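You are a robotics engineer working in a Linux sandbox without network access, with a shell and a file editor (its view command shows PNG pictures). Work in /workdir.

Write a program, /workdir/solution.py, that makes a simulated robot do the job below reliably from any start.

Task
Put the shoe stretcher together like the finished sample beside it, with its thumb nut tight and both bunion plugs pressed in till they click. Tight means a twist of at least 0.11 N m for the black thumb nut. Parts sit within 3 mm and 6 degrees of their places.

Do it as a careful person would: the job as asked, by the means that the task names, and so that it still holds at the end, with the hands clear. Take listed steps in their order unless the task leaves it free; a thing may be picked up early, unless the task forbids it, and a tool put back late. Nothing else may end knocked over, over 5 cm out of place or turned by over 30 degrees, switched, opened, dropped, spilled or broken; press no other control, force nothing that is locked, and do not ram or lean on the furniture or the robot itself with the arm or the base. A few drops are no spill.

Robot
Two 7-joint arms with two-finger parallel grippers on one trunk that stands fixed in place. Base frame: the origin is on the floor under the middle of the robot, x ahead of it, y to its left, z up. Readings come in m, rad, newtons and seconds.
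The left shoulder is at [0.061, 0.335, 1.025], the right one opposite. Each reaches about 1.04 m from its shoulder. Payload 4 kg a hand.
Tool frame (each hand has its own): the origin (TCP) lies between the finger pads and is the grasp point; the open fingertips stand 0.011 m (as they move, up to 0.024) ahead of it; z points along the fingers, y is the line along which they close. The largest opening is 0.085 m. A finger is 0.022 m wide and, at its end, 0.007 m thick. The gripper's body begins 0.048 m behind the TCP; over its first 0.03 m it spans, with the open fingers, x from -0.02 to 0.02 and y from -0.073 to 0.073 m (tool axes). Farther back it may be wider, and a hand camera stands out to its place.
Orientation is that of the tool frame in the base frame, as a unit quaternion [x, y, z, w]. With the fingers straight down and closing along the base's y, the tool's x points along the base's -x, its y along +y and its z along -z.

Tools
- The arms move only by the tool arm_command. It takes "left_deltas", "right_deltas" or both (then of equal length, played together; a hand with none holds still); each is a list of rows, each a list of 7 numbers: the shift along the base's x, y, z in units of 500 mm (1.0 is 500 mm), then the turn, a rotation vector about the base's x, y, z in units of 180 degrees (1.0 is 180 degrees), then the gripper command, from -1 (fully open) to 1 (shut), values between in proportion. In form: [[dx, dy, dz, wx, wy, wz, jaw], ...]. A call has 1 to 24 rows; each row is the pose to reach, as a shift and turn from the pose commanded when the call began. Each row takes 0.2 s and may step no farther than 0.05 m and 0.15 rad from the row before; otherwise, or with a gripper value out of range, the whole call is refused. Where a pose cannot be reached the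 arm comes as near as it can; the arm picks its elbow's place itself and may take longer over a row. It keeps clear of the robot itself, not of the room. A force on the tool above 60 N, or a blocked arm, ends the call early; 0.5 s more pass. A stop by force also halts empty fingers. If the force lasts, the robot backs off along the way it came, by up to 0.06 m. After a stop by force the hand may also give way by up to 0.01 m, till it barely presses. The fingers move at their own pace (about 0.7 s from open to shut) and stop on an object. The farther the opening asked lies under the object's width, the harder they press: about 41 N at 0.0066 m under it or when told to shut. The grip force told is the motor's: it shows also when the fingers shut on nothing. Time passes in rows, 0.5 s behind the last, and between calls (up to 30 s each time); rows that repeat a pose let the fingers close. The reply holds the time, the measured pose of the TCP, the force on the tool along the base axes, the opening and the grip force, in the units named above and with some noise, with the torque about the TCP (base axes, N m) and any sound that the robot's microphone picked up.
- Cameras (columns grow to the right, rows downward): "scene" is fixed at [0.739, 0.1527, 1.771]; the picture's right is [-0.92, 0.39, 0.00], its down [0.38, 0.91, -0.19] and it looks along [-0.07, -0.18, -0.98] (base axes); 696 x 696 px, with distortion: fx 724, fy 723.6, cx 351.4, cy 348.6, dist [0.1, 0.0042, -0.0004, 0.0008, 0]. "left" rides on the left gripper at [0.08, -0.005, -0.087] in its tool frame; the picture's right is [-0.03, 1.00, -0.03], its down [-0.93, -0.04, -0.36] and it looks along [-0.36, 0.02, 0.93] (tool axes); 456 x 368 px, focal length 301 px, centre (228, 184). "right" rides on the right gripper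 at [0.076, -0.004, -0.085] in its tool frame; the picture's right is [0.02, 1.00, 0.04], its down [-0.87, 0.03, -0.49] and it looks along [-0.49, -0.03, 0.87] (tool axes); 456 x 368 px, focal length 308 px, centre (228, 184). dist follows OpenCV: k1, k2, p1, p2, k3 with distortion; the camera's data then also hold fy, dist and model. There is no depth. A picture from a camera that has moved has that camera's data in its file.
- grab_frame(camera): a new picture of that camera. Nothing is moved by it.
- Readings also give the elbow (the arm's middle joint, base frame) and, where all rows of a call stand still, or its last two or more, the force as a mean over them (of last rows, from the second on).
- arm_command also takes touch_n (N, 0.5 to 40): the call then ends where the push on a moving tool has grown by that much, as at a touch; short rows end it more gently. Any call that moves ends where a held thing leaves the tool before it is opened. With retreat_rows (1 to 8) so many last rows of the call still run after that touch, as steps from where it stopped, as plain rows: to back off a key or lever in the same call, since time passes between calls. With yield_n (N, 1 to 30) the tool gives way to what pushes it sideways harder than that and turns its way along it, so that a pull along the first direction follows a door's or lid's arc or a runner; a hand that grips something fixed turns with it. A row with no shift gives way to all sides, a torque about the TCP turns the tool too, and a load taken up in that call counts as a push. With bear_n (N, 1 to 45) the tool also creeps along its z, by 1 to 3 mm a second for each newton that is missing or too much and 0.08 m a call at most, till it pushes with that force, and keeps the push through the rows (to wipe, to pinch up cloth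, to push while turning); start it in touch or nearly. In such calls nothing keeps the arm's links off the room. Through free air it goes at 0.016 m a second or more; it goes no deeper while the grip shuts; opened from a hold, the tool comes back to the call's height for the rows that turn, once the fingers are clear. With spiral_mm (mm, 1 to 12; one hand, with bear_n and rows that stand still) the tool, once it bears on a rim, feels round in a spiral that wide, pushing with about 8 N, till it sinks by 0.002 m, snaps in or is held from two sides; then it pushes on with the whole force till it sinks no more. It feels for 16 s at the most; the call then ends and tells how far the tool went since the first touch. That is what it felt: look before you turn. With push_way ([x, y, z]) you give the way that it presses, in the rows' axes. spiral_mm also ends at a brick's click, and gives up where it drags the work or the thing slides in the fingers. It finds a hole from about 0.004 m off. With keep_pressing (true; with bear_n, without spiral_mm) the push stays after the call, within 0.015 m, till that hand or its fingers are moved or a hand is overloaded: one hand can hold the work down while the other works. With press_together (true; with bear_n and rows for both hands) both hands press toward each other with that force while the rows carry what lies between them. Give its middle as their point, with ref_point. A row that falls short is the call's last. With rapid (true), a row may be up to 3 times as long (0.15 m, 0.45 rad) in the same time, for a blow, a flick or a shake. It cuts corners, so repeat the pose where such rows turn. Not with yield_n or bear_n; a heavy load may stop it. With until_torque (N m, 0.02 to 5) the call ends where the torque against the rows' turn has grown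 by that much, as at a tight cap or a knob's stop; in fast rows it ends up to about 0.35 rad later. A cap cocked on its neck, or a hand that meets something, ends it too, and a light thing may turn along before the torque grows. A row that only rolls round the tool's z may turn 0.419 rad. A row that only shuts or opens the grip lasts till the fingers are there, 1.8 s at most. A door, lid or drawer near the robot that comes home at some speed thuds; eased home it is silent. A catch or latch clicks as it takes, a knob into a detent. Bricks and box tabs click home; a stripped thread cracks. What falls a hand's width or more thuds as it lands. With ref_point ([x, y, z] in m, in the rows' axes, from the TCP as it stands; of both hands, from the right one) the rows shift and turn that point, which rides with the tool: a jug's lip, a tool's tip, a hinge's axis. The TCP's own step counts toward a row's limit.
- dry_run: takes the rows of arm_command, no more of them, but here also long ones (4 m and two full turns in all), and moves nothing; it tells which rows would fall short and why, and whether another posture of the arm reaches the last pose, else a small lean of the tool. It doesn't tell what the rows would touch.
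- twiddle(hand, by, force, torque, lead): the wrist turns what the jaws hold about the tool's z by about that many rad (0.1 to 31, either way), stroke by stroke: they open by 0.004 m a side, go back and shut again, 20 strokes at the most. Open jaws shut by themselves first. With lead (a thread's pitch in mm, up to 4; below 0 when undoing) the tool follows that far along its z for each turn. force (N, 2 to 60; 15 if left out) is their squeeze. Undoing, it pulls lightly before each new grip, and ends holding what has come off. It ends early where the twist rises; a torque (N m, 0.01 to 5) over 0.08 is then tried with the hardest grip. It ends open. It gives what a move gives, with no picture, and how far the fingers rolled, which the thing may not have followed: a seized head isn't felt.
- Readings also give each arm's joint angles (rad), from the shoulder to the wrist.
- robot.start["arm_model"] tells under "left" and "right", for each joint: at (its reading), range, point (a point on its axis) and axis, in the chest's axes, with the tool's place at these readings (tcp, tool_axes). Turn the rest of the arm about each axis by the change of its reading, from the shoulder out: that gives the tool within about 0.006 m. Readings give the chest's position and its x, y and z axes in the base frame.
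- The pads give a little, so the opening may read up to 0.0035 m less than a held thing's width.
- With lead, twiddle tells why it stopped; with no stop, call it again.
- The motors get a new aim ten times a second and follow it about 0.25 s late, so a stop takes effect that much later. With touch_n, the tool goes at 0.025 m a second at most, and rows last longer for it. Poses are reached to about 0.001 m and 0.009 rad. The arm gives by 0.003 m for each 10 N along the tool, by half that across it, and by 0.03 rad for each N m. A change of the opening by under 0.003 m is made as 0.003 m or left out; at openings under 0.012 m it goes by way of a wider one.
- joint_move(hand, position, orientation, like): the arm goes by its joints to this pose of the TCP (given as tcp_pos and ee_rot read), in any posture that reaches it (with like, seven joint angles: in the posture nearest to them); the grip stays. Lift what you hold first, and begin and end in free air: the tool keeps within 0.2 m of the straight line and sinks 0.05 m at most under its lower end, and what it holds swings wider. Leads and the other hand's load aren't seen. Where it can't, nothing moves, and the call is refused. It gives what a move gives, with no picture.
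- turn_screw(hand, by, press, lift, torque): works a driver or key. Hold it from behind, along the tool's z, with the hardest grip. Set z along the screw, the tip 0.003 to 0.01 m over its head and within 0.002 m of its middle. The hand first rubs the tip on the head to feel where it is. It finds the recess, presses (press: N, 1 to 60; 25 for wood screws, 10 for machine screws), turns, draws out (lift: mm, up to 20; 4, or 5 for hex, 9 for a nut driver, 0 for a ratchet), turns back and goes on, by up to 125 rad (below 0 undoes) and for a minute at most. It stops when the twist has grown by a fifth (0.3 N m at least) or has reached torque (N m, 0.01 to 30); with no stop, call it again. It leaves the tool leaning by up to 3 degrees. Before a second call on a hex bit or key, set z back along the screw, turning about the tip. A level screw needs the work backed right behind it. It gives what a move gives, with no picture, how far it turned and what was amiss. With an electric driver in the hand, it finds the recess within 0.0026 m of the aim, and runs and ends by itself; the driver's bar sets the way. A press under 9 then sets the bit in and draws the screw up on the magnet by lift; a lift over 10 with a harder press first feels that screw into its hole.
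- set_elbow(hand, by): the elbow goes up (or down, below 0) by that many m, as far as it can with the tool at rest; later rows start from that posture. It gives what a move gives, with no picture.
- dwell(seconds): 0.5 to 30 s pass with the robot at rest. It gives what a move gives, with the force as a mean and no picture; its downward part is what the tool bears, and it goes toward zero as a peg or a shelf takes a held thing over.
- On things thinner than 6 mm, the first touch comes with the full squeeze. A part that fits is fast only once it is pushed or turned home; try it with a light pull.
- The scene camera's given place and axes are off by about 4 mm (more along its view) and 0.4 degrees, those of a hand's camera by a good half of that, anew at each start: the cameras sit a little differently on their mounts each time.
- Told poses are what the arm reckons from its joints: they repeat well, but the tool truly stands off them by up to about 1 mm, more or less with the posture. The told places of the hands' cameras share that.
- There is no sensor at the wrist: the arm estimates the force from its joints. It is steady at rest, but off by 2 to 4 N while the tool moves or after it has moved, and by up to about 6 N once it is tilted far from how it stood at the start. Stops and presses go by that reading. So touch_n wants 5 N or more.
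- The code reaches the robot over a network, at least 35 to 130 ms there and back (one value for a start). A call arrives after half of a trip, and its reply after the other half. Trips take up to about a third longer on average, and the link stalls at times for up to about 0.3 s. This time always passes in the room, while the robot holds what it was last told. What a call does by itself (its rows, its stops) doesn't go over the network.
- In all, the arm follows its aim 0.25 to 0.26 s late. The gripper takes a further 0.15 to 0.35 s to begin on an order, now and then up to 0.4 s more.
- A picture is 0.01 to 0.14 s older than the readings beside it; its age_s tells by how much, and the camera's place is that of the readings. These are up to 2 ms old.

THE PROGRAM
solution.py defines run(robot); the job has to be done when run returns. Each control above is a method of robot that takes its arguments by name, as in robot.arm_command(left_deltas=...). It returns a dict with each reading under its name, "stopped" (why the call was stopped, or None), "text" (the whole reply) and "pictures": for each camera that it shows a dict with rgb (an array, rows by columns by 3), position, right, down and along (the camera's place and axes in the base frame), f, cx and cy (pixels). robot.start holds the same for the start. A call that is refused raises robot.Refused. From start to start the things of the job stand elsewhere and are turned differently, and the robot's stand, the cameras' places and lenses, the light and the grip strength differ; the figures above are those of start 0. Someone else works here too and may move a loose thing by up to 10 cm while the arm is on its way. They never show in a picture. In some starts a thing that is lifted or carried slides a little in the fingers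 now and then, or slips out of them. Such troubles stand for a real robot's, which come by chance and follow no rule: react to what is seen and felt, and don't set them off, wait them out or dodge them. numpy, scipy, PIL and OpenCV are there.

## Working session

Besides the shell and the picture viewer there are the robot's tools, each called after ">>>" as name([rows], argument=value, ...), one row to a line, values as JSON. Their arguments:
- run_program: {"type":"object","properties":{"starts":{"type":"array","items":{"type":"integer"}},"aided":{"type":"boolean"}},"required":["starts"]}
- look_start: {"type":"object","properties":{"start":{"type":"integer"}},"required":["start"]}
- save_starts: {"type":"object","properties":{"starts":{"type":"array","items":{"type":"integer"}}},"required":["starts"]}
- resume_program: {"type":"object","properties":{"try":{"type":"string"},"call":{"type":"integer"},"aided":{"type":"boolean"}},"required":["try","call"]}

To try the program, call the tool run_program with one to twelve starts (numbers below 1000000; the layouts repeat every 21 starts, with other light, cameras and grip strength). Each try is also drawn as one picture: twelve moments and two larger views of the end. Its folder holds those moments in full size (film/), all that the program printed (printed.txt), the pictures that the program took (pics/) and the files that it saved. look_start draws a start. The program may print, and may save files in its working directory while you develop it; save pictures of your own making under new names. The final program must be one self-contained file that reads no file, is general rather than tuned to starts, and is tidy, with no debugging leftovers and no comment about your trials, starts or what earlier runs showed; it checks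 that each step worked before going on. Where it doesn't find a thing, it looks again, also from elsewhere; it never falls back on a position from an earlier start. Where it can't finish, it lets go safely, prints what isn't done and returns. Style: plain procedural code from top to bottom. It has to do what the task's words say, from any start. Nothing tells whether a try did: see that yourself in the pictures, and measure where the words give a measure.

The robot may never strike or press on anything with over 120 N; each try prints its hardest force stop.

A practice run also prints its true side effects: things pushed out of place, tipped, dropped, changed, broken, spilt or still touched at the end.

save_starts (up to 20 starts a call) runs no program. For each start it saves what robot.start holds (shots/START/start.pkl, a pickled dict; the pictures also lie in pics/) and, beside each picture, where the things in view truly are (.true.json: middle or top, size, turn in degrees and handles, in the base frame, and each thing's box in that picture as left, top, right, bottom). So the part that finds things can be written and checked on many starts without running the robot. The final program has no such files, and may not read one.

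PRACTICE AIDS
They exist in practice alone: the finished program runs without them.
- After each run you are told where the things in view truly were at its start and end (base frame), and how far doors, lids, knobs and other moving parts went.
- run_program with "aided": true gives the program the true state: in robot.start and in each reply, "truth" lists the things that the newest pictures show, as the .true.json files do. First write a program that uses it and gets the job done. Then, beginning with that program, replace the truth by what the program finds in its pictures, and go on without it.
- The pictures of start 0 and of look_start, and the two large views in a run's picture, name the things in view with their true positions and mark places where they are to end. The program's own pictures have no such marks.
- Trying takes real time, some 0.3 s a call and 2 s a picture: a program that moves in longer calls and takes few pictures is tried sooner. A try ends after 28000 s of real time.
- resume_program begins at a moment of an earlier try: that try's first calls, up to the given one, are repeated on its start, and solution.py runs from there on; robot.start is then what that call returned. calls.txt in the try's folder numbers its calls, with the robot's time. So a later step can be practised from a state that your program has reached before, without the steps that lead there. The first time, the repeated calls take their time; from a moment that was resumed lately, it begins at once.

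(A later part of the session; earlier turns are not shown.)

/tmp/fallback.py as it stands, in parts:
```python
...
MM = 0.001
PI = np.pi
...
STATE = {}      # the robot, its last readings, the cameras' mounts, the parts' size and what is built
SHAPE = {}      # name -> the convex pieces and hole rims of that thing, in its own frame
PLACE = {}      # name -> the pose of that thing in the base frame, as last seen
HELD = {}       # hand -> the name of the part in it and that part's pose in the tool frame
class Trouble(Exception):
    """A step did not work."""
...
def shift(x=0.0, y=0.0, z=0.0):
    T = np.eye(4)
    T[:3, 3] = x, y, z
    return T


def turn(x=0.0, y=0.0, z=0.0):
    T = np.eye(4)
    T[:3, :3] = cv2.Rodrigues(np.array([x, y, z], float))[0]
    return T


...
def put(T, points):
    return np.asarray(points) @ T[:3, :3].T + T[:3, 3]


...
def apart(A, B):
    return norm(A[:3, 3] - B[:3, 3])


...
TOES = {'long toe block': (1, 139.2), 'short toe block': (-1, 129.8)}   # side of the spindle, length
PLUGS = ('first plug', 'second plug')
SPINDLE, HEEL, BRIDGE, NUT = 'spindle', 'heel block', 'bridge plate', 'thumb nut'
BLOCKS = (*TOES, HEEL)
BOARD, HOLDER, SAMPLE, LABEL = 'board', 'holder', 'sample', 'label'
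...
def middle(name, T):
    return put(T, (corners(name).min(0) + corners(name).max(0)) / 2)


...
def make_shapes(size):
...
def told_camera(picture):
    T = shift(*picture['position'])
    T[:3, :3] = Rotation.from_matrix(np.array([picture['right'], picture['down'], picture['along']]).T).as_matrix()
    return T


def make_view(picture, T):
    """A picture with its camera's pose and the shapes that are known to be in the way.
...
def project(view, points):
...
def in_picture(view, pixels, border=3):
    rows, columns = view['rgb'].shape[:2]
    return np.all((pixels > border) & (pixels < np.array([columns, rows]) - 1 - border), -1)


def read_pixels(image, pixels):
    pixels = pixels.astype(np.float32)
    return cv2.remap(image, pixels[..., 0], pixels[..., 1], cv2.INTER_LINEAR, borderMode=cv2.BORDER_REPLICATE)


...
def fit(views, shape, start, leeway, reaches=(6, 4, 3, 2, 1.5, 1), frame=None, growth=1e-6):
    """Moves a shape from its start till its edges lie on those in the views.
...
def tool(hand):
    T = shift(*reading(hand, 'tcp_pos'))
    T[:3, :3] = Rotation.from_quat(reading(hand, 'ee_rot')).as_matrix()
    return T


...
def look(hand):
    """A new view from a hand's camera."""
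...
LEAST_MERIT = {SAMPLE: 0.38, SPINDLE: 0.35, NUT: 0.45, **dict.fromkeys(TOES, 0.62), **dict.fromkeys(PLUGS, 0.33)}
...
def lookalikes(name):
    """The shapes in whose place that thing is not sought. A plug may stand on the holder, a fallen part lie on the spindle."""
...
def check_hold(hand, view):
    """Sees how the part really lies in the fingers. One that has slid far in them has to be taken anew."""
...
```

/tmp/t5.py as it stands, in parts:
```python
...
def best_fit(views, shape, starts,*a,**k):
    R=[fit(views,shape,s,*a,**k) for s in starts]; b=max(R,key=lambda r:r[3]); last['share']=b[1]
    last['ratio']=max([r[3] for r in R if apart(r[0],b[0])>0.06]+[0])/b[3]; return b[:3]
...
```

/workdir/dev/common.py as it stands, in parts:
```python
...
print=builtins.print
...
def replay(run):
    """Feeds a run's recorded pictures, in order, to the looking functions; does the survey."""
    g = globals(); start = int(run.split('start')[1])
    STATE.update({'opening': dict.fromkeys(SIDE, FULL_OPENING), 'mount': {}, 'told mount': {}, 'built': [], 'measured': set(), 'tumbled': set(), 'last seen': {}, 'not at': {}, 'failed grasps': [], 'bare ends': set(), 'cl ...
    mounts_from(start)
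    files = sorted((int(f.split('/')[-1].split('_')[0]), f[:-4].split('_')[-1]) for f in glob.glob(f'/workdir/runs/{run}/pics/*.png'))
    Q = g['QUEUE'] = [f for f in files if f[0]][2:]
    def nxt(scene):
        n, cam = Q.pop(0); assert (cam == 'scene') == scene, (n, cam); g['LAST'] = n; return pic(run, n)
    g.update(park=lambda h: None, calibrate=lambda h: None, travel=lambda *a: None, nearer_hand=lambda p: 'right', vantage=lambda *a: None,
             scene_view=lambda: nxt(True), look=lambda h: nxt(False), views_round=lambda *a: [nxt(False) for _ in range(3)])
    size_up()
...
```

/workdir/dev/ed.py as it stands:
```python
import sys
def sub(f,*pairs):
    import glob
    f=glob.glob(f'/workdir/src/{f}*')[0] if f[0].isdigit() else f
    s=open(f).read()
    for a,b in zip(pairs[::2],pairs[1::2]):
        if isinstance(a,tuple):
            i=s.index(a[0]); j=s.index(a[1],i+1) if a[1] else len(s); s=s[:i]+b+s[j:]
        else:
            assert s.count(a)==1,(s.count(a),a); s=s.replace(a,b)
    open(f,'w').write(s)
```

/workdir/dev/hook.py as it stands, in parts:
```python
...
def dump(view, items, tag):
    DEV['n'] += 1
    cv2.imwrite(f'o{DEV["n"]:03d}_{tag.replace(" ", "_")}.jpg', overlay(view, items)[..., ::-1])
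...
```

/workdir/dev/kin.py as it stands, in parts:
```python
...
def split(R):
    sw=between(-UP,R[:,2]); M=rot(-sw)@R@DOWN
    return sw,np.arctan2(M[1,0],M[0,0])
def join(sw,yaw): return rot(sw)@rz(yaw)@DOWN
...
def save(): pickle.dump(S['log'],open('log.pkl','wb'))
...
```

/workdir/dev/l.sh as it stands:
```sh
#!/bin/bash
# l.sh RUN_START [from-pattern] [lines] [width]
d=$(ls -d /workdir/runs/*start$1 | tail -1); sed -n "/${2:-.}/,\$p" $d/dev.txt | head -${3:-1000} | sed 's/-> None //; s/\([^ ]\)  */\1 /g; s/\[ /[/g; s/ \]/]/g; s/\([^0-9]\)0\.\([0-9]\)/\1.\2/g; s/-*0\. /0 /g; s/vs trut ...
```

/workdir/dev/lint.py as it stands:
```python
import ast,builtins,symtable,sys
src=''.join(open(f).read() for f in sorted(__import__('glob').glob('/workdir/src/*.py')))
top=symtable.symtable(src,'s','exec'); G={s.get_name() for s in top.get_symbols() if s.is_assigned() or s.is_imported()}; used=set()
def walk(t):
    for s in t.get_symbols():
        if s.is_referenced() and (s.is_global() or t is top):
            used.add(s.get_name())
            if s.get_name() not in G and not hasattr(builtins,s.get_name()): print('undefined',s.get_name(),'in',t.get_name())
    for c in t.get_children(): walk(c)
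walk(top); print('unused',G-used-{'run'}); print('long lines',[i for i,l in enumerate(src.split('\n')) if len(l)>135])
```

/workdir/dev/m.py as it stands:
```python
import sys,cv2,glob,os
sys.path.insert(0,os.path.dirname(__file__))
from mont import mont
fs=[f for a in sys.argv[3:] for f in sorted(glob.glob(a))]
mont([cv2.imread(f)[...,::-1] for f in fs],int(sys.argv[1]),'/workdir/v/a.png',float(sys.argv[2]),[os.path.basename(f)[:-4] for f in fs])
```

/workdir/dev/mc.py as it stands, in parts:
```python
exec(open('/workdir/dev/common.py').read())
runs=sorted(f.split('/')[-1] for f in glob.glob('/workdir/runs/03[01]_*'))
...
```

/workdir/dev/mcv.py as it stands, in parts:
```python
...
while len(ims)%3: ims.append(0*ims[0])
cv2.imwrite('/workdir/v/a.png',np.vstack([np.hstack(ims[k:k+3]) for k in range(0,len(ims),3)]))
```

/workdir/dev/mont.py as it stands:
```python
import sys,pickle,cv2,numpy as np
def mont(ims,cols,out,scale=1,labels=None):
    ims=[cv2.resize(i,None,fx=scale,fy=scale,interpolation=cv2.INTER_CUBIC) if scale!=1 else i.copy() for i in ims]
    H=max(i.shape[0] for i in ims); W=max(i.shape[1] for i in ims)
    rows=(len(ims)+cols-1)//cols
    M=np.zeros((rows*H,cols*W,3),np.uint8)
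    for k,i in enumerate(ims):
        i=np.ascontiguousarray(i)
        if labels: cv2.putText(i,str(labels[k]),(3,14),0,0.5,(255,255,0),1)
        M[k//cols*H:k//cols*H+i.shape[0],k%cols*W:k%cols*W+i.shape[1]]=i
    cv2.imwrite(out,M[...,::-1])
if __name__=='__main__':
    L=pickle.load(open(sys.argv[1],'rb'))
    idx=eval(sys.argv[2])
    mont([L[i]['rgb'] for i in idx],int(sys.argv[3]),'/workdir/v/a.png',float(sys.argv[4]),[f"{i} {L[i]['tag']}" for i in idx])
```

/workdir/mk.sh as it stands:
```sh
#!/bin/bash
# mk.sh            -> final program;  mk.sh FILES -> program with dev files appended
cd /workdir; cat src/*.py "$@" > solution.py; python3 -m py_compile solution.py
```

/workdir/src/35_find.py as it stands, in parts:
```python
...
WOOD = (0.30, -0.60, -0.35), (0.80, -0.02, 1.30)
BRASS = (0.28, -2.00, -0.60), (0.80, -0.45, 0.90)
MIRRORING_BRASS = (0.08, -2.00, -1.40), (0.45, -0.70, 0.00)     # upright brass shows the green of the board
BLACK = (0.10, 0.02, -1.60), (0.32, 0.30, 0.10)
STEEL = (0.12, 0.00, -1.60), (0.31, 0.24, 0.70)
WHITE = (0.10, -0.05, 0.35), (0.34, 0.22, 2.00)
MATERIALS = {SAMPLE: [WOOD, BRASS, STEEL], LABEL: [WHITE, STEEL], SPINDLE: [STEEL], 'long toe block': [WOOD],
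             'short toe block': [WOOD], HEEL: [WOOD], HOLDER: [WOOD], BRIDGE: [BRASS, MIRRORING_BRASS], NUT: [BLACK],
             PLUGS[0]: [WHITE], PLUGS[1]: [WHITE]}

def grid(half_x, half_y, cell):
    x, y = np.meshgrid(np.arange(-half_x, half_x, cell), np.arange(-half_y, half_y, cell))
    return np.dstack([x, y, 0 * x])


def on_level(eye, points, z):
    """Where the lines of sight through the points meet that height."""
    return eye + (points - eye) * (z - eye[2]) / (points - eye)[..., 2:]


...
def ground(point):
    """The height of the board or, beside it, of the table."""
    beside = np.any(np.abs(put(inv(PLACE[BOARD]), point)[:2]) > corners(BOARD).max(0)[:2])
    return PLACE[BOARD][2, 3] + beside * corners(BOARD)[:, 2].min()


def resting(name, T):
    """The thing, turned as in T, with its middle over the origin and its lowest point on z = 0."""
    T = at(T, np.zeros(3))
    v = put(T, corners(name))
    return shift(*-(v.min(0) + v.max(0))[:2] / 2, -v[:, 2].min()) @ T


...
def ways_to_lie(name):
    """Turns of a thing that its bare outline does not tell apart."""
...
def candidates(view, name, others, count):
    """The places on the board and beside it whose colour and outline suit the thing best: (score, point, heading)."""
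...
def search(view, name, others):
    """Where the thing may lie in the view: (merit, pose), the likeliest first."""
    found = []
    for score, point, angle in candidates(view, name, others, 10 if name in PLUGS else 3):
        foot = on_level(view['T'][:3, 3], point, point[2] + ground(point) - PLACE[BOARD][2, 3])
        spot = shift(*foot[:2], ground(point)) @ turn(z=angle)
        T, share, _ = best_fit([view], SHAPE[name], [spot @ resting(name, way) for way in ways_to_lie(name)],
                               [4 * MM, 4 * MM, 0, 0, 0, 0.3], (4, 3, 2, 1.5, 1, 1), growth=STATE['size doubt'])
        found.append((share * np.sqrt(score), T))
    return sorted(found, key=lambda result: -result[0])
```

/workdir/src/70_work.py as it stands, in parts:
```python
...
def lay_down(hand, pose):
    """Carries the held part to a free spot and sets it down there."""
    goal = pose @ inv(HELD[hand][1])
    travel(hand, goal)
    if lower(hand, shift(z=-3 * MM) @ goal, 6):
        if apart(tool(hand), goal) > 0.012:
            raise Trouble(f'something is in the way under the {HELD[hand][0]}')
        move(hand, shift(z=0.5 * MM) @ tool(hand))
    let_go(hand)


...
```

```bash
cd /workdir && cat > /tmp/t6.py <<'EOF'
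exec(open('/workdir/dev/common.py').read())
def load(f):
    p = {k: np.array(v) if isinstance(v, list) else v for k, v in json.load(open(f[:-4] + '.json')).items()}; p['rgb'] = np.array(Image.open(f).convert('RGB')); return p
out=pickle.load(open('/tmp/boards.pkl','rb')); k=int(sys.argv[1]); res={}
keys=[s for s in out if '/runs/' in out[s][0] and int(out[s][0].split('/runs/')[1][:3])>=20][k::2]
for s in keys:
    f=out[s][0]; p=load(f); v=make_view(p,told_camera(p)); make_shapes(1.0); PLACE.clear()
    STATE.update({'built': [], 'measured': set(), 'tumbled': set(), 'last seen': {}, 'not at': {},'size doubt':0.025})
    T=out[s][1]; r=fit([v],SHAPE[BOARD],T,[0.02,0.02,0,0,0,0.05],growth=0.02); make_shapes(r[2]); PLACE[BOARD]=r[0]
    res[s]={}
    px=project(v,put(r[0],grid(0.35,0.15,0.01))); tb=np.median(read_pixels(v['tint'],px)[in_picture(v,px)],0)
    for name in MATERIALS:
        c=search(v,name,lookalikes(name))
        if c and c[0][0]>LEAST_MERIT.get(name,0.5):
            PLACE[name]=c[0][1]
            pt={SPINDLE:[0.055,0,0.003],NUT:[0.007,0,0.013],BRIDGE:[0,0.012,0.008],HEEL:[0,0,0.049],LABEL:[0.056,0,0]}.get(name,[-0.05,0,0.04] if name in TOES else [0,0,0.006])
            t=read_pixels(v['tint'],project(v,put(c[0][1],np.array([[pt]]))))[0,0]-tb
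        else: t=np.full(3,np.nan)
        res[s][name]=np.r_[c[0][0] if c else 0,t]
pickle.dump(res,open(f'/tmp/mer{k}.pkl','wb'))
EOF
(timeout 570 python3 /tmp/t6.py 0 & timeout 570 python3 /tmp/t6.py 1; wait); python3 - <<'EOF'
import pickle,numpy as np
np.set_printoptions(suppress=True,linewidth=150)
R={**pickle.load(open('/tmp/mer0.pkl','rb')),**pickle.load(open('/tmp/mer1.pkl','rb'))}; print(len(R))
for n in R['750006']:
    A=np.array([R[s][n] for s in R]); q=np.round(np.nanpercentile(A,[0,3,50,97,100],axis=0),2)
    print(n[:10],'merit',q[:3,0],'missed',int(np.isnan(A[:,1]).sum()),'rg',q[:,1],'bg',q[:,2],'v',q[:,3],'|',np.round(R['750006'][n],2))
EOF
```

```text
146
sample merit [0.15 0.22 0.67] missed 6 rg [0.16 0.18 0.42 0.6  0.72] bg [-1.54 -1.11 -0.28  0.17  0.2 ] v [-1.3  -1.1  -0.48 -0.12  0.26] | [ 0.68  0.55 -0.51 -0.62]
label merit [0.68 0.77 0.93] missed 0 rg [0.13 0.17 0.23 0.28 0.31] bg [0.03 0.04 0.09 0.19 0.21] v [0.65 0.74 0.86 0.98 1.03] | [0.94 0.2  0.07 0.91]
spindle merit [0.44 0.51 0.62] missed 0 rg [0.15 0.17 0.21 0.26 0.28] bg [0.06 0.07 0.12 0.18 0.22] v [-0.27 -0.08  0.25  0.63  0.7 ] | [0.62 0.19 0.07 0.38]
long toe b merit [0.38 0.73 0.84] missed 1 rg [0.36 0.39 0.47 0.58 0.62] bg [-0.6  -0.47 -0.29 -0.11 -0.08] v [0.11 0.18 0.4  0.57 0.64] | [ 0.87  0.44 -0.27  0.53]
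short toe  merit [0.33 0.62 0.85] missed 5 rg [0.37 0.39 0.48 0.59 0.62] bg [-0.56 -0.48 -0.31 -0.12 -0.11] v [0.09 0.19 0.39 0.58 0.65] | [ 0.91  0.44 -0.29  0.52]
heel block merit [0.32 0.44 0.79] missed 11 rg [0.26 0.31 0.41 0.51 0.56] bg [-0.4  -0.35 -0.2  -0.07 -0.04] v [0.35 0.4  0.63 0.82 0.93] | [ 0.73  0.39 -0.16  0.82]
holder merit [0.47 0.56 0.8 ] missed 1 rg [0.3  0.32 0.39 0.47 0.51] bg [-0.35 -0.3  -0.17 -0.05 -0.04] v [0.21 0.31 0.46 0.54 0.59] | [ 0.84  0.33 -0.17  0.46]
bridge pla merit [0.   0.62 0.78] missed 2 rg [0.31 0.36 0.46 0.59 0.6 ] bg [-2.09 -1.42 -0.86 -0.57 -0.53] v [-0.41 -0.29  0.03  0.34  0.45] | [ 0.71  0.47 -1.03  0.01]
thumb nut merit [0.51 0.59 0.73] missed 0 rg [0.12 0.15 0.2  0.25 0.28] bg [0.08 0.1  0.15 0.22 0.28] v [-0.67 -0.49 -0.29 -0.04  0.  ] | [ 0.72  0.16  0.13 -0.19]
first plug merit [0.43 0.52 0.75] missed 0 rg [0.14 0.17 0.21 0.27 0.29] bg [0.02 0.06 0.12 0.19 0.23] v [0.42 0.64 0.9  1.13 1.17] | [0.66 0.2  0.07 0.95]
second plu merit [0.34 0.42 0.64] missed 0 rg [0.16 0.17 0.22 0.27 0.3 ] bg [0.02 0.05 0.11 0.2  0.23] v [0.33 0.64 0.88 1.12 1.16] | [0.52 0.19 0.07 0.89]
```

```bash
cd /workdir && cat > /tmp/t7.py <<'EOF'
exec(open('/workdir/dev/common.py').read())
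def load(f):
    p = {k: np.array(v) if isinstance(v, list) else v for k, v in json.load(open(f[:-4] + '.json')).items()}; p['rgb'] = np.array(Image.open(f).convert('RGB')); return p
out=pickle.load(open('/tmp/boards.pkl','rb'));R={**pickle.load(open('/tmp/mer0.pkl','rb')),**pickle.load(open('/tmp/mer1.pkl','rb'))}
ims=[]
for s in R:
    miss=[(n[:6],round(R[s][n][0],2)) for n in R[s] if np.isnan(R[s][n][1])]
    if miss:
        print(s,int(s)%21,*miss)
        p=load(out[s][0]); v=make_view(p,told_camera(p))
        px=project(v,put(out[s][1],grid(0.45,0.22,0.0025))).astype(np.float32); im=cv2.remap(p['rgb'],px[...,0],px[...,1],cv2.INTER_LINEAR)
        cv2.putText(im,s+' '+' '.join(m[0] for m in miss),(3,12),0,0.45,(255,0,0)); ims.append(im)
while len(ims)%4: ims.append(0*ims[0])
Image.fromarray(np.vstack([np.hstack(ims[i:i+4]) for i in range(0,len(ims),4)])).save('/workdir/v/a.png')
EOF
python3 /tmp/t7.py | sed 's/np.float64//g'
```

```text
16 16 ('sample', (0.15))
147011 11 ('heel b', (0.49))
189016 16 ('holder', (0.47))
300010 4 ('sample', (0.21)) ('short ', (0.61))
300018 12 ('sample', (0.16))
511001 8 ('heel b', (0.39))
620007 3 ('short ', (0.62))
740009 11 ('heel b', (0.46))
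750003 9 ('heel b', (0.4))
25 4 ('short ', (0.51))
8 8 ('heel b', (0.48))
24 3 ('sample', (0.18))
36 15 ('bridge', (0.0))
32 11 ('heel b', (0.44))
46 4 ('short ', (0.33))
10500 0 ('heel b', (0.49))
300011 5 ('sample', (0.24))
300031 4 ('short ', (0.33)) ('bridge', (0.35))
620006 2 ('heel b', (0.46))
730004 2 ('heel b', (0.43))
740002 4 ('sample', (0.2))
740006 8 ('heel b', (0.32))
740010 12 ('heel b', (0.5))
750002 8 ('long t', (0.38))
```

View /workdir/v/a.png

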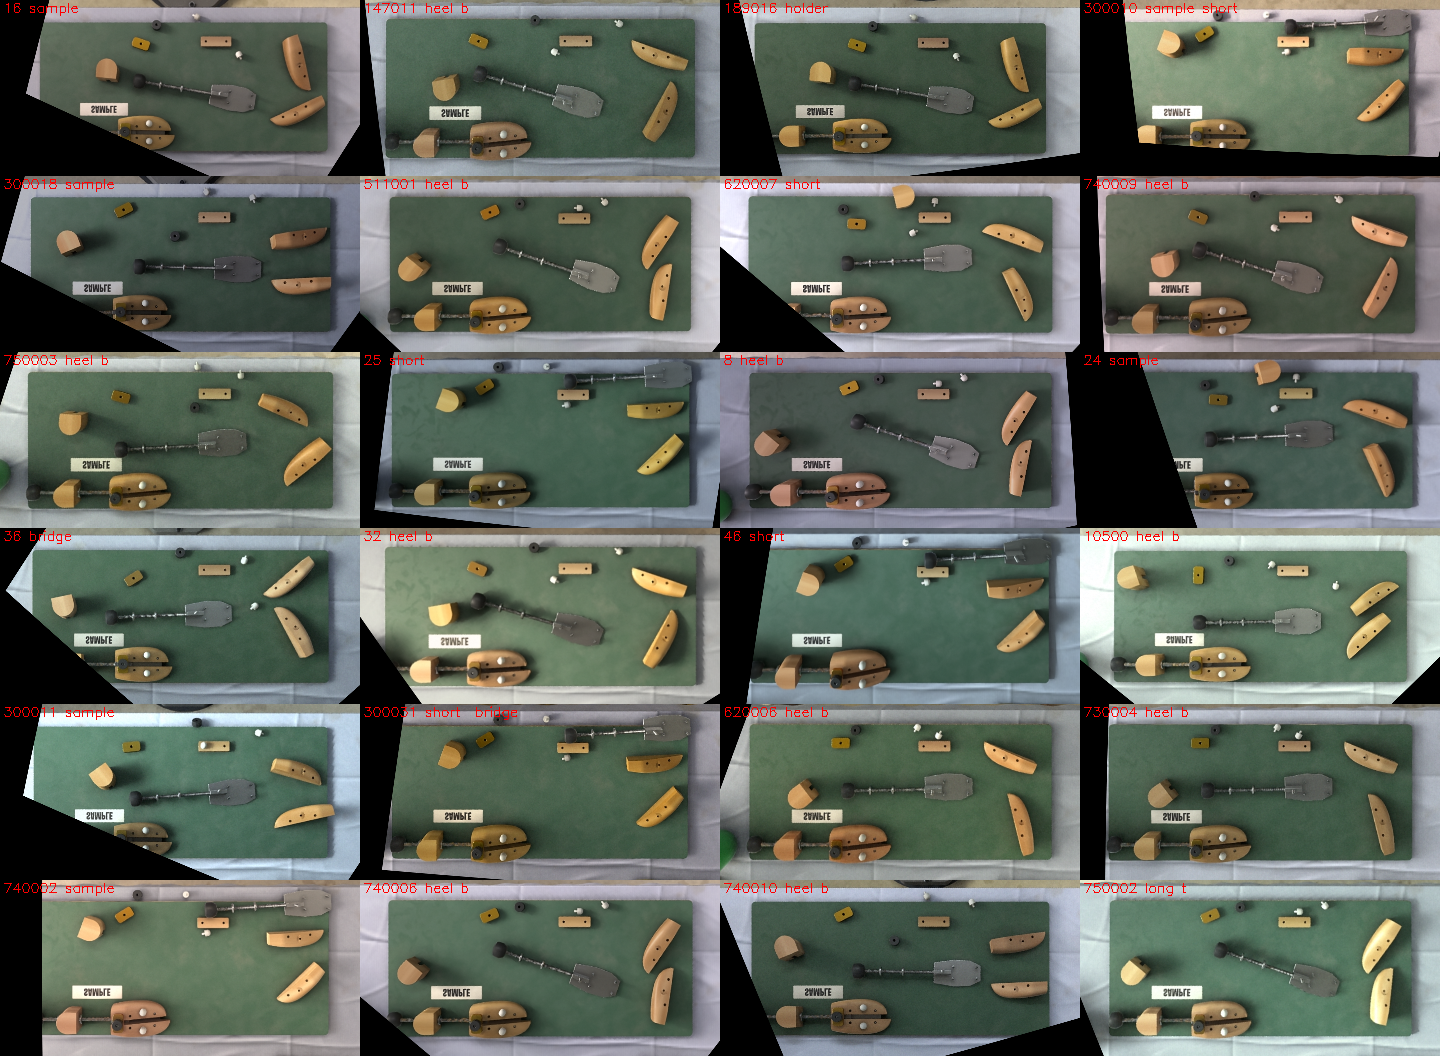

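```bash
cd /workdir && R=runs/047_start750002; ls $R/pics/*.png | sed 's#.*/##; s/.png//' | sort -n | head -50 | tr '\n' ' '; echo; sed -n 1,3p $R/calls.txt | cut -c1-200; grep -n -i "stop\|touch" $R/calls.txt | head -8 | cut -c1-200
```

```text
000_left 000_right 000_scene 003_left 007_right 008_scene 009_scene 013_left 016_left 020_left 023_scene 024_scene 025_scene 028_left 032_left 035_left 039_left 044_right 049_left 053_left 057_left 062_right 064_scene 067_right 071_right 074_right 078_right 081_right 084_right 110_scene 113_left 116_left 120_left 126_right 129_right 132_right 136_right 139_right 142_right 163_scene 167_right 170_right 173_right 180_left 183_left 187_left 200_left 203_left 207_left 212_left 
1 2.4 s arm_command
2 3.5 s dwell
3 3.6 s grab_frame
```

>>> save_starts(starts=[750002,750006])

```text
shots/750002: start.pkl, pics/000_scene.true.json, pics/000_right.true.json, pics/000_left.true.json
shots/750006: start.pkl, pics/000_scene.true.json, pics/000_right.true.json, pics/000_left.true.json
```

```bash
cd /workdir && R=runs/047_start750002/pics; python3 dev/m.py 4 0.75 $R/044_right.png $R/062_right.png $R/074_right.png $R/084_right.png; cp v/a.png v/b.png; cat > /tmp/t8.py <<'EOF'
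exec(open('/workdir/dev/common.py').read())
def load(f):
    p = {k: np.array(v) if isinstance(v, list) else v for k, v in json.load(open(f[:-4] + '.json')).items()}; p['rgb'] = np.array(Image.open(f).convert('RGB')); return p
out=pickle.load(open('/tmp/boards.pkl','rb')); ims=[]
for n in (64,110):
    p=load(f'/workdir/runs/047_start750002/pics/{n:03d}_scene.png'); v=make_view(p,told_camera(p))
    px=project(v,put(out['750002'][1],grid(0.45,0.22,0.0013))).astype(np.float32); ims.append(cv2.remap(p['rgb'],px[...,0],px[...,1],cv2.INTER_LINEAR)[::-1])
a=np.hstack(ims); b=np.array(Image.open('/workdir/v/b.png').convert('RGB')); b=cv2.resize(b,(a.shape[1],b.shape[0]*a.shape[1]//b.shape[1]))
Image.fromarray(np.vstack([a,b])).save('/workdir/v/a.png')
S=search
def search(view,name,others):
    r=S(view,name,others)
    if name in TOES: print(LAST,name,[(round(m,2),np.round(middle(name,T)[:2]/MM).tolist()) for m,T in r])
    return r
replay('047_start750002')
print({n:np.round(middle(n,T)[:2]/MM).tolist() for n,T in PLACE.items()}, STATE['size'])
EOF
python3 /tmp/t8.py | sed 's/np.float64//g'
```

```text
9 long toe block [((0.37), [777.0, -171.0]), ((0.35), [655.0, -172.0]), ((0.3), [733.0, -177.0]), ((0.26), [957.0, -139.0]), ((0.24), [961.0, -179.0])]
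9 short toe block [((0.51), [764.0, -172.0]), ((0.31), [651.0, -176.0]), ((0.24), [957.0, -169.0]), ((0.22), [957.0, -128.0]), ((0.21), [682.0, -152.0])]
24 long toe block [((0.4), [764.0, -165.0]), ((0.3), [645.0, -174.0]), ((0.27), [723.0, -174.0]), ((0.2), [942.0, -160.0]), ((0.19), [946.0, -198.0]), ((0.17), [944.0, -120.0])]
24 short toe block [((0.8), [755.0, -166.0]), ((0.31), [638.0, -170.0]), ((0.25), [675.0, -146.0]), ((0.22), [940.0, -164.0]), ((0.18), [943.0, -125.0])]
25 long toe block [((0.24), [637.0, -170.0]), ((0.23), [598.0, -190.0]), ((0.21), [942.0, -162.0]), ((0.19), [674.0, -147.0]), ((0.18), [943.0, -120.0]), ((0.18), [946.0, -198.0])]
28 long toe block [((0.16), [933.0, 596.0])]
32 long toe block [((0.18), [933.0, 605.0])]
35 long toe block [((0.21), [935.0, 564.0]), ((0.19), [933.0, 615.0]), ((0.14), [926.0, 526.0])]
39 long toe block [((0.29), [623.0, -175.0]), ((0.26), [958.0, -162.0]), ((0.25), [940.0, -120.0]), ((0.22), [958.0, -199.0]), ((0.11), [657.0, -150.0]), ((0.09), [689.0, -126.0])]
44 long toe block [((0.24), [610.0, -194.0]), ((0.2), [956.0, -165.0]), ((0.15), [953.0, -122.0]), ((0.12), [917.0, -154.0]), ((0.09), [645.0, -183.0]), ((0.07), [677.0, -153.0])]
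49 long toe block [((0.32), [940.0, 604.0]), ((0.3), [918.0, 569.0])]
53 long toe block [((0.23), [927.0, 602.0]), ((0.2), [915.0, 565.0])]
57 long toe block []
62 long toe block [((0.72), [636.0, -161.0]), ((0.42), [957.0, -184.0]), ((0.3), [960.0, -129.0]), ((0.24), [921.0, -153.0]), ((0.19), [660.0, -186.0]), ((0.13), [618.0, -209.0])]
{'board': [687.0, 127.0], 'spindle': [685.0, 88.0], 'sample': [803.0, 327.0], 'label': [740.0, 337.0], 'short toe block': [755.0, -166.0], 'heel block': [681.0, 434.0], 'holder': [574.0, 40.0], 'bridge plate': [552.0, 248.0], 'thumb nut': [533.0, 173.0], 'first plug': [533.0, -34.0], 'second plug': [548.0, 30.0], 'long toe block': [636.0, -161.0]} 1.0088594686013919
```

View /workdir/v/a.png

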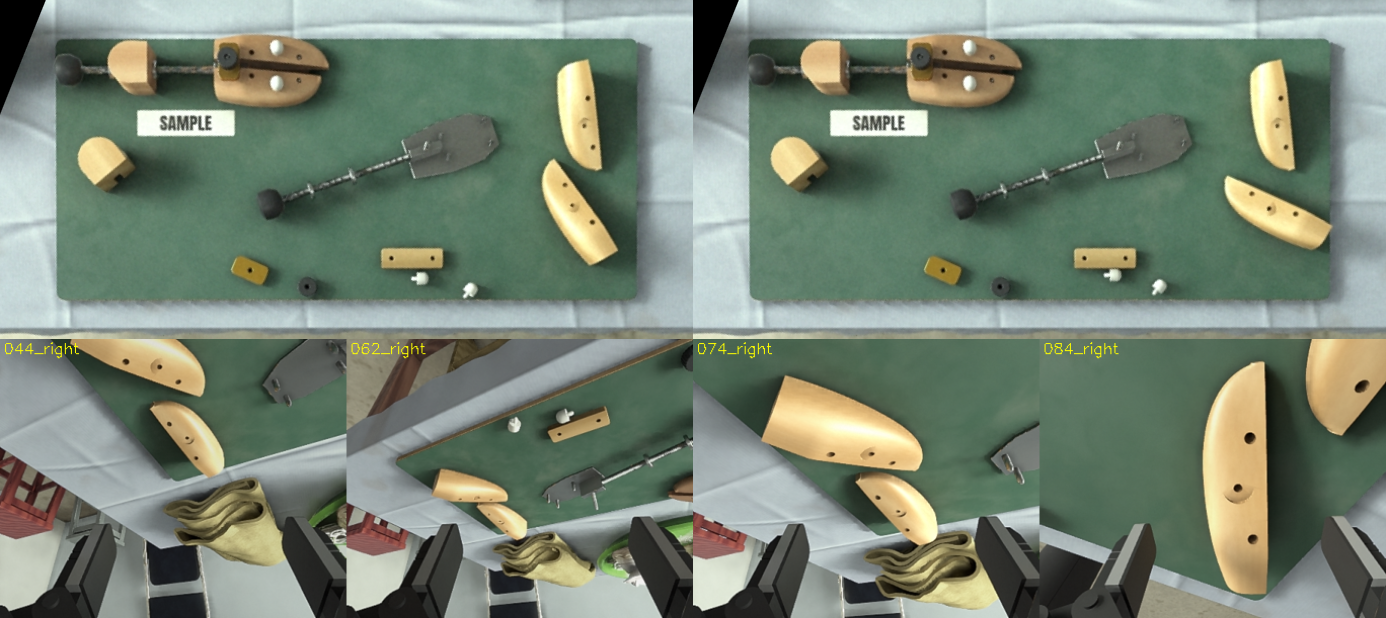

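```bash
cd /workdir && ls runs/047_start750002/film | head -20 | tr '\n' ' '; sed -n 84,112p runs/047_start750002/calls.txt | tr '\n' ';'; cat > /tmp/t9.py <<'EOF'
exec(open('/workdir/dev/common.py').read())
np.set_printoptions(suppress=True,linewidth=150)
def load(f):
    p = {k: np.array(v) if isinstance(v, list) else v for k, v in json.load(open(f[:-4] + '.json')).items()}; p['rgb'] = np.array(Image.open(f).convert('RGB')); return p
out=pickle.load(open('/tmp/boards.pkl','rb')); make_shapes(1.0)
p=load(out['750002'][0]); v=make_view(p,told_camera(p)); B=out['750002'][1]
px=project(v,put(B,grid(0.35,0.15,0.002))); t=read_pixels(v['tint'],px); rgb=read_pixels(p['rgb'],px); tb=np.median(t[in_picture(v,px)],0)
m=(rgb[...,0]>235)&(grid(0.35,0.15,0.002)[...,0]>0.22)
print(tb,m.sum()); print(np.round(np.percentile(np.c_[t[m]-tb,rgb[m]],[2,25,50,75,98],axis=0),2))
EOF
echo; python3 /tmp/t9.py
```

```text
00_0s.png 01_46s.png 02_104s.png 03_203s.png 04_303s.png 05_451s.png 06_599s.png 07_710s.png 08_863s.png 09_1211s.png 10_1400s.png 11_1645s.png 84 153.0 s arm_command;85 155.6 s arm_command;86 157.2 s arm_command;87 158.3 s arm_command;88 159.9 s arm_command;89 161.9 s arm_command;90 163.4 s arm_command;91 167.3 s arm_command;92 167.4 s grab_frame;93 171.2 s arm_command;94 172.2 s dwell;95 172.3 s grab_frame;96 173.9 s arm_command;97 175.0 s dwell;98 175.1 s grab_frame;99 176.3 s arm_command;100 177.4 s dwell;101 177.5 s grab_frame;102 184.4 s arm_command;103 186.3 s arm_command;104 189.4 s arm_command;105 190.5 s dwell;106 190.5 s grab_frame;107 192.0 s arm_command;108 193.1 s dwell;109 193.2 s grab_frame;110 194.4 s arm_command;111 195.5 s dwell;112 195.6 s grab_frame;
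[-0.2767 -0.1847  4.6949] 1621
[[  0.27  -0.24   0.56 236.   205.   132.  ]
 [  0.28  -0.18   0.64 244.   220.   149.  ]
 [  0.33  -0.14   0.71 253.   238.   170.  ]
 [  0.38  -0.08   0.78 255.   253.   192.  ]
 [  0.42   0.1    0.84 255.   255.   236.  ]]
```

```bash
cd /workdir && python3 - <<'EOF'
exec(open('dev/ed.py').read())
sub('35', '''BRASS = (0.28, -2.00''', '''GLARING_WOOD = (0.10, -0.50, 0.50), (0.40, 0.00, 1.50)          # a camera pales wood that is too bright for it
BRASS = (0.28, -2.00''',
("MATERIALS = {SAMPLE", "\n\n\ndef grid"), '''MATERIALS = {SAMPLE: [WOOD, GLARING_WOOD, BRASS, STEEL], LABEL: [WHITE, STEEL], SPINDLE: [STEEL],
             **dict.fromkeys(BLOCKS + (HOLDER,), [WOOD, GLARING_WOOD]), BRIDGE: [BRASS, MIRRORING_BRASS], NUT: [BLACK],
             **dict.fromkeys(PLUGS, [WHITE])}''')
sub('70', '''        if apart(tool(hand), goal) > 0.012:
            raise Trouble(f'something is in the way under''', '''        if apart(tool(hand), goal) > 0.012:
            if HELD[hand][0] in BLOCKS:
                check_hold(hand, look(hand))
            raise Trouble(f'something is in the way under''')
EOF
cp /tmp/mer0.pkl /tmp/old0.pkl; cp /tmp/mer1.pkl /tmp/old1.pkl
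(timeout 570 python3 /tmp/t6.py 0 & timeout 570 python3 /tmp/t6.py 1; wait); python3 - <<'EOF'
import pickle,numpy as np
L=lambda p:{**pickle.load(open(f'/tmp/{p}0.pkl','rb')),**pickle.load(open(f'/tmp/{p}1.pkl','rb'))}
R,O=L('mer'),L('old')
for s in R:
    for n in R[s]:
        if abs(R[s][n][0]-O[s][n][0])>0.06: print(s,n,round(O[s][n][0],2),round(R[s][n][0],2))
EOF
```

```text
60 heel block 0.76 0.82
750001 heel block 0.63 0.71
32 short toe block 0.83 0.9
32 heel block 0.44 0.71
300059 heel block 0.79 0.37
750002 long toe block 0.38 0.83
```

```bash
cd /workdir && cat > /tmp/t10.py <<'EOF'
exec(open('/workdir/dev/common.py').read())
def load(f):
    p = {k: np.array(v) if isinstance(v, list) else v for k, v in json.load(open(f[:-4] + '.json')).items()}; p['rgb'] = np.array(Image.open(f).convert('RGB')); return p
out=pickle.load(open('/tmp/boards.pkl','rb'));R={**pickle.load(open('/tmp/mer0.pkl','rb')),**pickle.load(open('/tmp/mer1.pkl','rb'))}
for s in R:
    if R[s][HEEL][0]>0.58: continue
    f=out[s][0]; p=load(f); v=make_view(p,told_camera(p)); make_shapes(1.0); PLACE.clear()
    STATE.update({'built': [], 'measured': set(), 'tumbled': set(), 'last seen': {}, 'not at': {},'size doubt':0.025})
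    T=out[s][1]; r=fit([v],SHAPE[BOARD],T,[0.02,0.02,0,0,0,0.05],growth=0.02); make_shapes(r[2]); PLACE[BOARD]=r[0]
    for name in list(MATERIALS)[:5]:
        c=search(v,name,lookalikes(name))
        if c and c[0][0]>LEAST_MERIT.get(name,0.5): PLACE[name]=c[0][1]
    name=HEEL; res=[]
    for score, point, angle in candidates(v, name, lookalikes(name), 3):
        foot = on_level(v['T'][:3, 3], point, point[2] + ground(point) - PLACE[BOARD][2, 3])
        spot = shift(*foot[:2], ground(point)) @ turn(z=angle)
        row=[score]
        for n,reach in ((8,(4,3,2,1.5,1,1)),(16,(4,3,2,1.5,1,1)),(8,(6,4,3,2,1.5,1,1))):
            row.append(best_fit([v], SHAPE[name], [spot @ resting(name, turn(z=a*2*PI/n)) for a in range(n)],[4 * MM, 4 * MM, 0, 0, 0, 0.3], reach, growth=0.025)[1]*score**.5)
        row.append(best_fit([v], SHAPE[name], [spot @ shift(x,y)@ resting(name, turn(z=a*2*PI/8)) for a in range(8) for x,y in ((0,0),(0.005,0),(-0.005,0),(0,0.005),(0,-0.005))],[4 * MM, 4 * MM, 0, 0, 0, 0.3], (4,3,2,1.5,1,1), growth=0.025)[1]*score**.5)
        res.append(row)
    print(s,np.round(max(res,key=lambda r:max(r[1:])),2))
EOF
python3 /tmp/t10.py
```

```text
147011 [0.79 0.49 0.49 0.47 0.82]
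300014 [0.79 0.52 0.61 0.78 0.78]
511001 [0.72 0.39 0.47 0.41 0.77]
740009 [0.76 0.46 0.47 0.47 0.79]
750003 [0.77 0.4  0.41 0.81 0.8 ]
8 [0.78 0.48 0.5  0.49 0.76]
10500 [0.74 0.49 0.53 0.46 0.78]
300059 [0.76 0.37 0.81 0.8  0.8 ]
620006 [0.76 0.46 0.46 0.82 0.82]
730004 [0.75 0.43 0.43 0.82 0.82]
740006 [0.82 0.32 0.4  0.79 0.79]
740010 [0.72 0.5  0.76 0.75 0.74]
```

```bash
cd /workdir && python3 - <<'EOF'
exec(open('dev/ed.py').read())
sub('35', ("    found = []\n    for score, point, angle in candidates", "        found.append((share * np.sqrt(score), T))"), '''    found, offsets = [], MM * np.array([(0, 0)] + [(5, 0), (-5, 0), (0, 5), (0, -5)] * (name in BLOCKS))
    for score, point, angle in candidates(view, name, others, 10 if name in PLUGS else 3):
        foot = on_level(view['T'][:3, 3], point, point[2] + ground(point) - PLACE[BOARD][2, 3])
        starts = [shift(*(foot[:2] + offset), ground(point)) @ turn(z=angle) @ resting(name, way)
                  for offset in offsets for way in ways_to_lie(name)]
        T, share, _ = best_fit([view], SHAPE[name], starts, [4 * MM, 4 * MM, 0, 0, 0, 0.3], (4, 3, 2, 1.5, 1, 1),
                               growth=STATE['size doubt'])
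''')
EOF
cp /tmp/mer0.pkl /tmp/old0.pkl; cp /tmp/mer1.pkl /tmp/old1.pkl
cat > /tmp/cmp.py <<'EOF'
import pickle,numpy as np
L=lambda p:{**pickle.load(open(f'/tmp/{p}0.pkl','rb')),**pickle.load(open(f'/tmp/{p}1.pkl','rb'))}
R,O=L('mer'),L('old')
for s in R:
    for n in R[s]:
        if R[s][n][0]-O[s][n][0]<-0.06: print(s,n,round(O[s][n][0],2),round(R[s][n][0],2))
for n in R['750006']: print(n, [int(sum(np.isnan(X[s][n][1]) for s in R)) for X in (O,R)],np.round(np.percentile([R[s][n][0] for s in R],[0,3,50]),2))
EOF
(python3 /tmp/t6.py 0 & python3 /tmp/t6.py 1; wait); python3 /tmp/cmp.py
```

```text
sample [6, 6] [0.15 0.22 0.67]
label [0, 0] [0.68 0.77 0.93]
spindle [0, 0] [0.44 0.51 0.62]
long toe block [0, 0] [0.65 0.73 0.85]
short toe block [5, 3] [0.61 0.67 0.86]
heel block [11, 0] [0.51 0.69 0.8 ]
holder [1, 1] [0.47 0.57 0.8 ]
bridge plate [2, 2] [0.   0.62 0.78]
thumb nut [0, 0] [0.51 0.59 0.73]
first plug [0, 0] [0.43 0.52 0.75]
second plug [0, 0] [0.34 0.42 0.64]
```

```bash
cd /workdir && sed -e 's/res\[s\]\[name\]=np.r_\[c\[0\]\[0\] if c else 0,t\]/res[s][name]=max([m for m,T in c if norm(middle(name,T)-middle(name,c[0][1]))>0.05]+[0])/' -e 's#/tmp/mer#/tmp/fp#' -e 's/\[k::2\]/[k::4]/' /tmp/t6.py > /tmp/t11.py; (python3 /tmp/t11.py 0 & python3 /tmp/t11.py 1; wait); python3 - <<'EOF'
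import pickle,numpy as np
R={**pickle.load(open('/tmp/fp0.pkl','rb')),**pickle.load(open('/tmp/fp1.pkl','rb'))}
for n in next(iter(R.values())): print(n,np.round(np.percentile([R[s][n] for s in R],[50,90,100]),2))
EOF
./mk.sh && python3 dev/lint.py && ./mk.sh dev/hook.py dev/trace.py
```

```text
sample [0.2  0.24 0.28]
label [0.39 0.48 0.68]
spindle [0.22 0.25 0.27]
long toe block [0.49 0.57 0.68]
short toe block [0.18 0.35 0.69]
heel block [0.28 0.36 0.48]
holder [0.22 0.38 0.48]
bridge plate [0.   0.   0.42]
thumb nut [0.23 0.31 0.58]
first plug [0.6  0.77 0.84]
second plug [0.21 0.32 0.58]
unused set()
long lines []
```

>>> run_program(starts=[750002,750006])

```text
start 750002: the program ran to its end; ended at 1633 s after 908 calls; force stops 0; side effects: none; picture: runs/049_start750002/film.png
truly, at the start (base frame, m): stretcher spindle middle [0.686, 0.087, 0.768], turned -69.0 degrees; long toe block middle [0.637, -0.16, 0.756], turned 33.0 degrees; short toe block middle [0.755, -0.165, 0.756], turned -166.0 degrees; brass bridge plate middle [0.551, 0.247, 0.74], turned -21.0 degrees; heel block middle [0.68, 0.433, 0.761], turned -138.0 degrees; black thumb nut middle [0.532, 0.172, 0.743], turned -61.0 degrees; white bunion plug middle [0.548, 0.029, 0.744], turned -36.0 degrees; white bunion plug middle [0.534, -0.036, 0.744], turned 12.0 degrees; stretcher work board middle [0.686, 0.127, 0.735], turned -88.0 degrees; finished sample stretcher middle [0.801, 0.326, 0.769], turned -88.0 degrees
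truly, at the end (base frame, m): stretcher spindle middle [0.635, 0.002, 0.768], turned -99.0 degrees; long toe block middle [0.642, -0.114, 0.76], turned -98.0 degrees; short toe block middle [0.594, -0.103, 0.76], turned -99.0 degrees; brass bridge plate middle [0.625, -0.061, 0.785], turned 81.0 degrees; heel block middle [0.644, 0.063, 0.761], turned -98.0 degrees; black thumb nut middle [0.625, -0.06, 0.796], turned 72.0 degrees; white bunion plug middle [0.595, -0.115, 0.77], turned -119.0 degrees; white bunion plug middle [0.639, -0.121, 0.771], turned -140.0 degrees
truly, parts that move: white left trainer tongue turns from 0 (shut) to 150 (open) degrees: 133.8 at the start, 133.8 to 133.8 on the way, 133.8 at the end
heel block: the heel block is not where it seemed to be
heel block: the heel block has slid in the fingers
The shoe stretcher is put together.
END calls 908 clock 1632.5 real 2502

start 750006: the program ran to its end; ended at 1357 s after 716 calls; force stops 0; side effects: none; picture: runs/049_start750006/film.png
truly, at the start (base frame, m): stretcher spindle middle [0.668, -0.046, 0.76], turned -93.0 degrees; long toe block middle [0.581, -0.292, 0.748], turned -104.0 degrees; short toe block middle [0.696, -0.297, 0.748], turned 85.0 degrees; brass bridge plate middle [0.537, 0.145, 0.732], turned -30.0 degrees; heel block middle [0.629, 0.269, 0.752], turned -27.0 degrees; black thumb nut middle [0.593, 0.015, 0.734], turned -89.0 degrees; white bunion plug middle [0.473, -0.056, 0.724], turned 55.0 degrees; white bunion plug middle [0.488, -0.17, 0.735], turned -169.0 degrees; stretcher work board middle [0.66, -0.003, 0.727], turned -94.0 degrees; finished sample stretcher middle [0.793, 0.181, 0.761], turned -94.0 degrees
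truly, at the end (base frame, m): stretcher spindle middle [0.667, -0.047, 0.76], turned -94.0 degrees; long toe block middle [0.684, -0.16, 0.751], turned -93.0 degrees; short toe block middle [0.636, -0.153, 0.751], turned -94.0 degrees; brass bridge plate middle [0.663, -0.108, 0.776], turned -94.0 degrees; heel block middle [0.671, 0.014, 0.752], turned -94.0 degrees; black thumb nut middle [0.663, -0.109, 0.787], turned 95.0 degrees; white bunion plug middle [0.638, -0.164, 0.762], turned -179.0 degrees; white bunion plug middle [0.681, -0.167, 0.762], turned -144.0 degrees
truly, parts that move: white left trainer tongue turns from 0 (shut) to 150 (open) degrees: 136.9 at the start, 136.9 to 136.9 on the way, 136.9 at the end
The shoe stretcher is put together.
END calls 716 clock 1356.8 real 2161
```

```bash
cd /workdir && dev/l.sh 750002 "fit_part(heel" 36 150; grep -E "^(fit_part|size_up|tighten)\w*\(" runs/049_start750006/dev.txt | sed 's/.*#//' | tr '\n' ';'; echo; grep -E "^(fit_part|size_up|tighten)\w*\(" runs/046_start740010/dev.txt | sed 's/.*#//' | tr '\n' ';'
```

```text
fit_part(heel) #193 t=298.4
 note_missing() -> .
 inspect(spindle) #196 t=310.5
  measure(spindle) -> ([710 30.3 737.9] r[0 0 -68.1], .7577, 1) share .76 moved [-.8 .9 1.4] r[0 0 .3] o034
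  measure(spindle) -> ([710 30.3 737.9] r[0 0 -68.2], .758, 1) share .76 moved [0 0 0.] r[0 0 -0.] o035
  measure(spindle) -> ([710 30.3 737.9] r[0 0 -68.2], .7583, 1) share .76 moved [0 0 2.5] r[0 0 0.] o036
 inspect -> .
 inspect(heel) #205 t=320.3
  measure(heel) -> ([682.4 433. 735.3] r[0 0 91.6], .1525, 1) share .15 moved [-1.4 -1.5 -1.3] r[-.7 1.1 3.3] o037
  measure(heel) -> ([682.7 432.7 735.7] r[0 0 91.7], .1523, 1) share .15 moved [.1 -.2 -.1] r[0 0 .5] o038
  measure(heel) -> ([674.1 420.5 788.7] r[-101.7 -103.2 -42.6], .2106, 1) share .21 moved [0 -.2 -1.5] r[.4 0 .1] o039
  measure(heel) -> ([674.1 418.9 790.4] r[-103.3 -103.1 -45.1], .2177, 1) share .22 moved [.1 -2.5 -2.4] r[-2.5 -.1 -.1] o040
 inspect -> RAISED
fit_part -> RAISED
heel: the heel block is not where it seemed to be
clear_hands() #215 t=336.4
fit_part(heel) #217 t=356.4
 note_missing() -> . +heel [596. 400.]
 inspect(spindle) #218 t=356.4
  measure(spindle) -> ([710.1 30.3 737.8] r[0 0 -68.3], .7464, 1) share .75 moved [.1 .1 -0.] r[0 0 -.2] o041
  measure(spindle) -> ([710.1 30.3 737.8] r[0 0 -68.3], .7486, 1) share .75 moved [0 0 0.] r[0 0 0.] o042
  measure(spindle) -> ([710.1 30.3 737.8] r[0 0 -68.3], .7477, 1) share .75 moved [0 -.7 -0.] r[0 0 -.8] o043
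 inspect -> .
 inspect(heel) #227 t=367.4
  measure(heel) -> ([595.3 400.3 736.4] r[0 0 -137.5], .9026, 1) share .90 moved [0 0 -0.] r[0 0 -0.] o044
  measure(heel) -> ([595.3 400.3 736.4] r[0 0 -137.5], .9025, 1) share .90 moved [1.8 -1.7 0.] r[-.1 .1 0.] o045
 inspect -> .
 take(left, heel, G<[8.1 0 45.9] r[180 0 0.] c.2 o70>) #237 t=383.4
  lower 8N -> False left [.2 0 -.2] dF [-.5 -1. .3] #252
 take share .91 moved [0 0 .2] r[0 0 -0.] o046
 put_on(left, G<[8.1 0 45.9] r[180 0 0.] c.2 o70>, [-124.7 0 0.] r[0 0 -0.]) #256 t=408.8
  check_hold(left) share .89 moved [0 .1 -.3] r[-.1 -.1 -.1] o047
  check_hold(left) -> RAISED share .29 moved [-5.8 0 -1.7] r[-.1 -3.1 .1] o048
 put_on -> RAISED
fit_part -> RAISED
heel: the heel block has slid in the fingers
0 t=0.0 real=0;22 t=56.5 real=93;90 t=159.4 real=238;163 t=277.0 real=449;244 t=400.8 real=627;315 t=512.5 real=782;383 t=616.3 real=931;458 t=925.5 real=1551;565 t=1093.5 real=1817;605 t=1170.9 real=1891;
0 t=0.0 real=0;32 t=76.6 real=196;97 t=170.7 real=315;169 t=286.3 real=463;243 t=412.2 real=595;314 t=527.3 real=719;384 t=636.7 real=834;459 t=950.7 real=1277;530 t=1079.1 real=1410;581 t=1168.5 real=1505;631 t=1265.7 real=1595;
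```

>>> save_starts(starts=[900001,900002,900003,900004,900005,900006,900007,900008,900009,900010,900011,900012,900013,900014,900015,900016,900017,900018,900019,900020])

```text
shots/900001: start.pkl, pics/000_scene.true.json, pics/000_right.true.json, pics/000_left.true.json
shots/900002: start.pkl, pics/000_scene.true.json, pics/000_right.true.json, pics/000_left.true.json
shots/900003: start.pkl, pics/000_scene.true.json, pics/000_right.true.json, pics/000_left.true.json
shots/900004: start.pkl, pics/000_scene.true.json, pics/000_right.true.json, pics/000_left.true.json
shots/900005: start.pkl, pics/000_scene.true.json, pics/000_right.true.json, pics/000_left.true.json
shots/900006: start.pkl, pics/000_scene.true.json, pics/000_right.true.json, pics/000_left.true.json
shots/900007: start.pkl, pics/000_scene.true.json, pics/000_right.true.json, pics/000_left.true.json
shots/900008: start.pkl, pics/000_scene.true.json, pics/000_right.true.json, pics/000_left.true.json
shots/900009: start.pkl, pics/000_scene.true.json, pics/000_right.true.json, pics/000_left.true.json
shots/900010: start.pkl, pics/000_scene.true.json, pics/000_right.true.json, pics/000_left.true.json
shots/900011: start.pkl, pics/000_scene.true.json, pics/000_right.true.json, pics/000_left.true.json
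shots/900012: start.pkl, pics/000_scene.true.json, pics/000_right.true.json, pics/000_left.true.json
shots/900013: start.pkl, pics/000_scene.true.json, pics/000_right.true.json, pics/000_left.true.json
shots/900014: start.pkl, pics/000_scene.true.json, pics/000_right.true.json, pics/000_left.true.json
shots/900015: start.pkl, pics/000_scene.true.json, pics/000_right.true.json, pics/000_left.true.json
shots/900016: start.pkl, pics/000_scene.true.json, pics/000_right.true.json, pics/000_left.true.json
shots/900017: start.pkl, pics/000_scene.true.json, pics/000_right.true.json, pics/000_left.true.json
shots/900018: start.pkl, pics/000_scene.true.json, pics/000_right.true.json, pics/000_left.true.json
shots/900019: start.pkl, pics/000_scene.true.json, pics/000_right.true.json, pics/000_left.true.json
shots/900020: start.pkl, pics/000_scene.true.json, pics/000_right.true.json, pics/000_left.true.json
```

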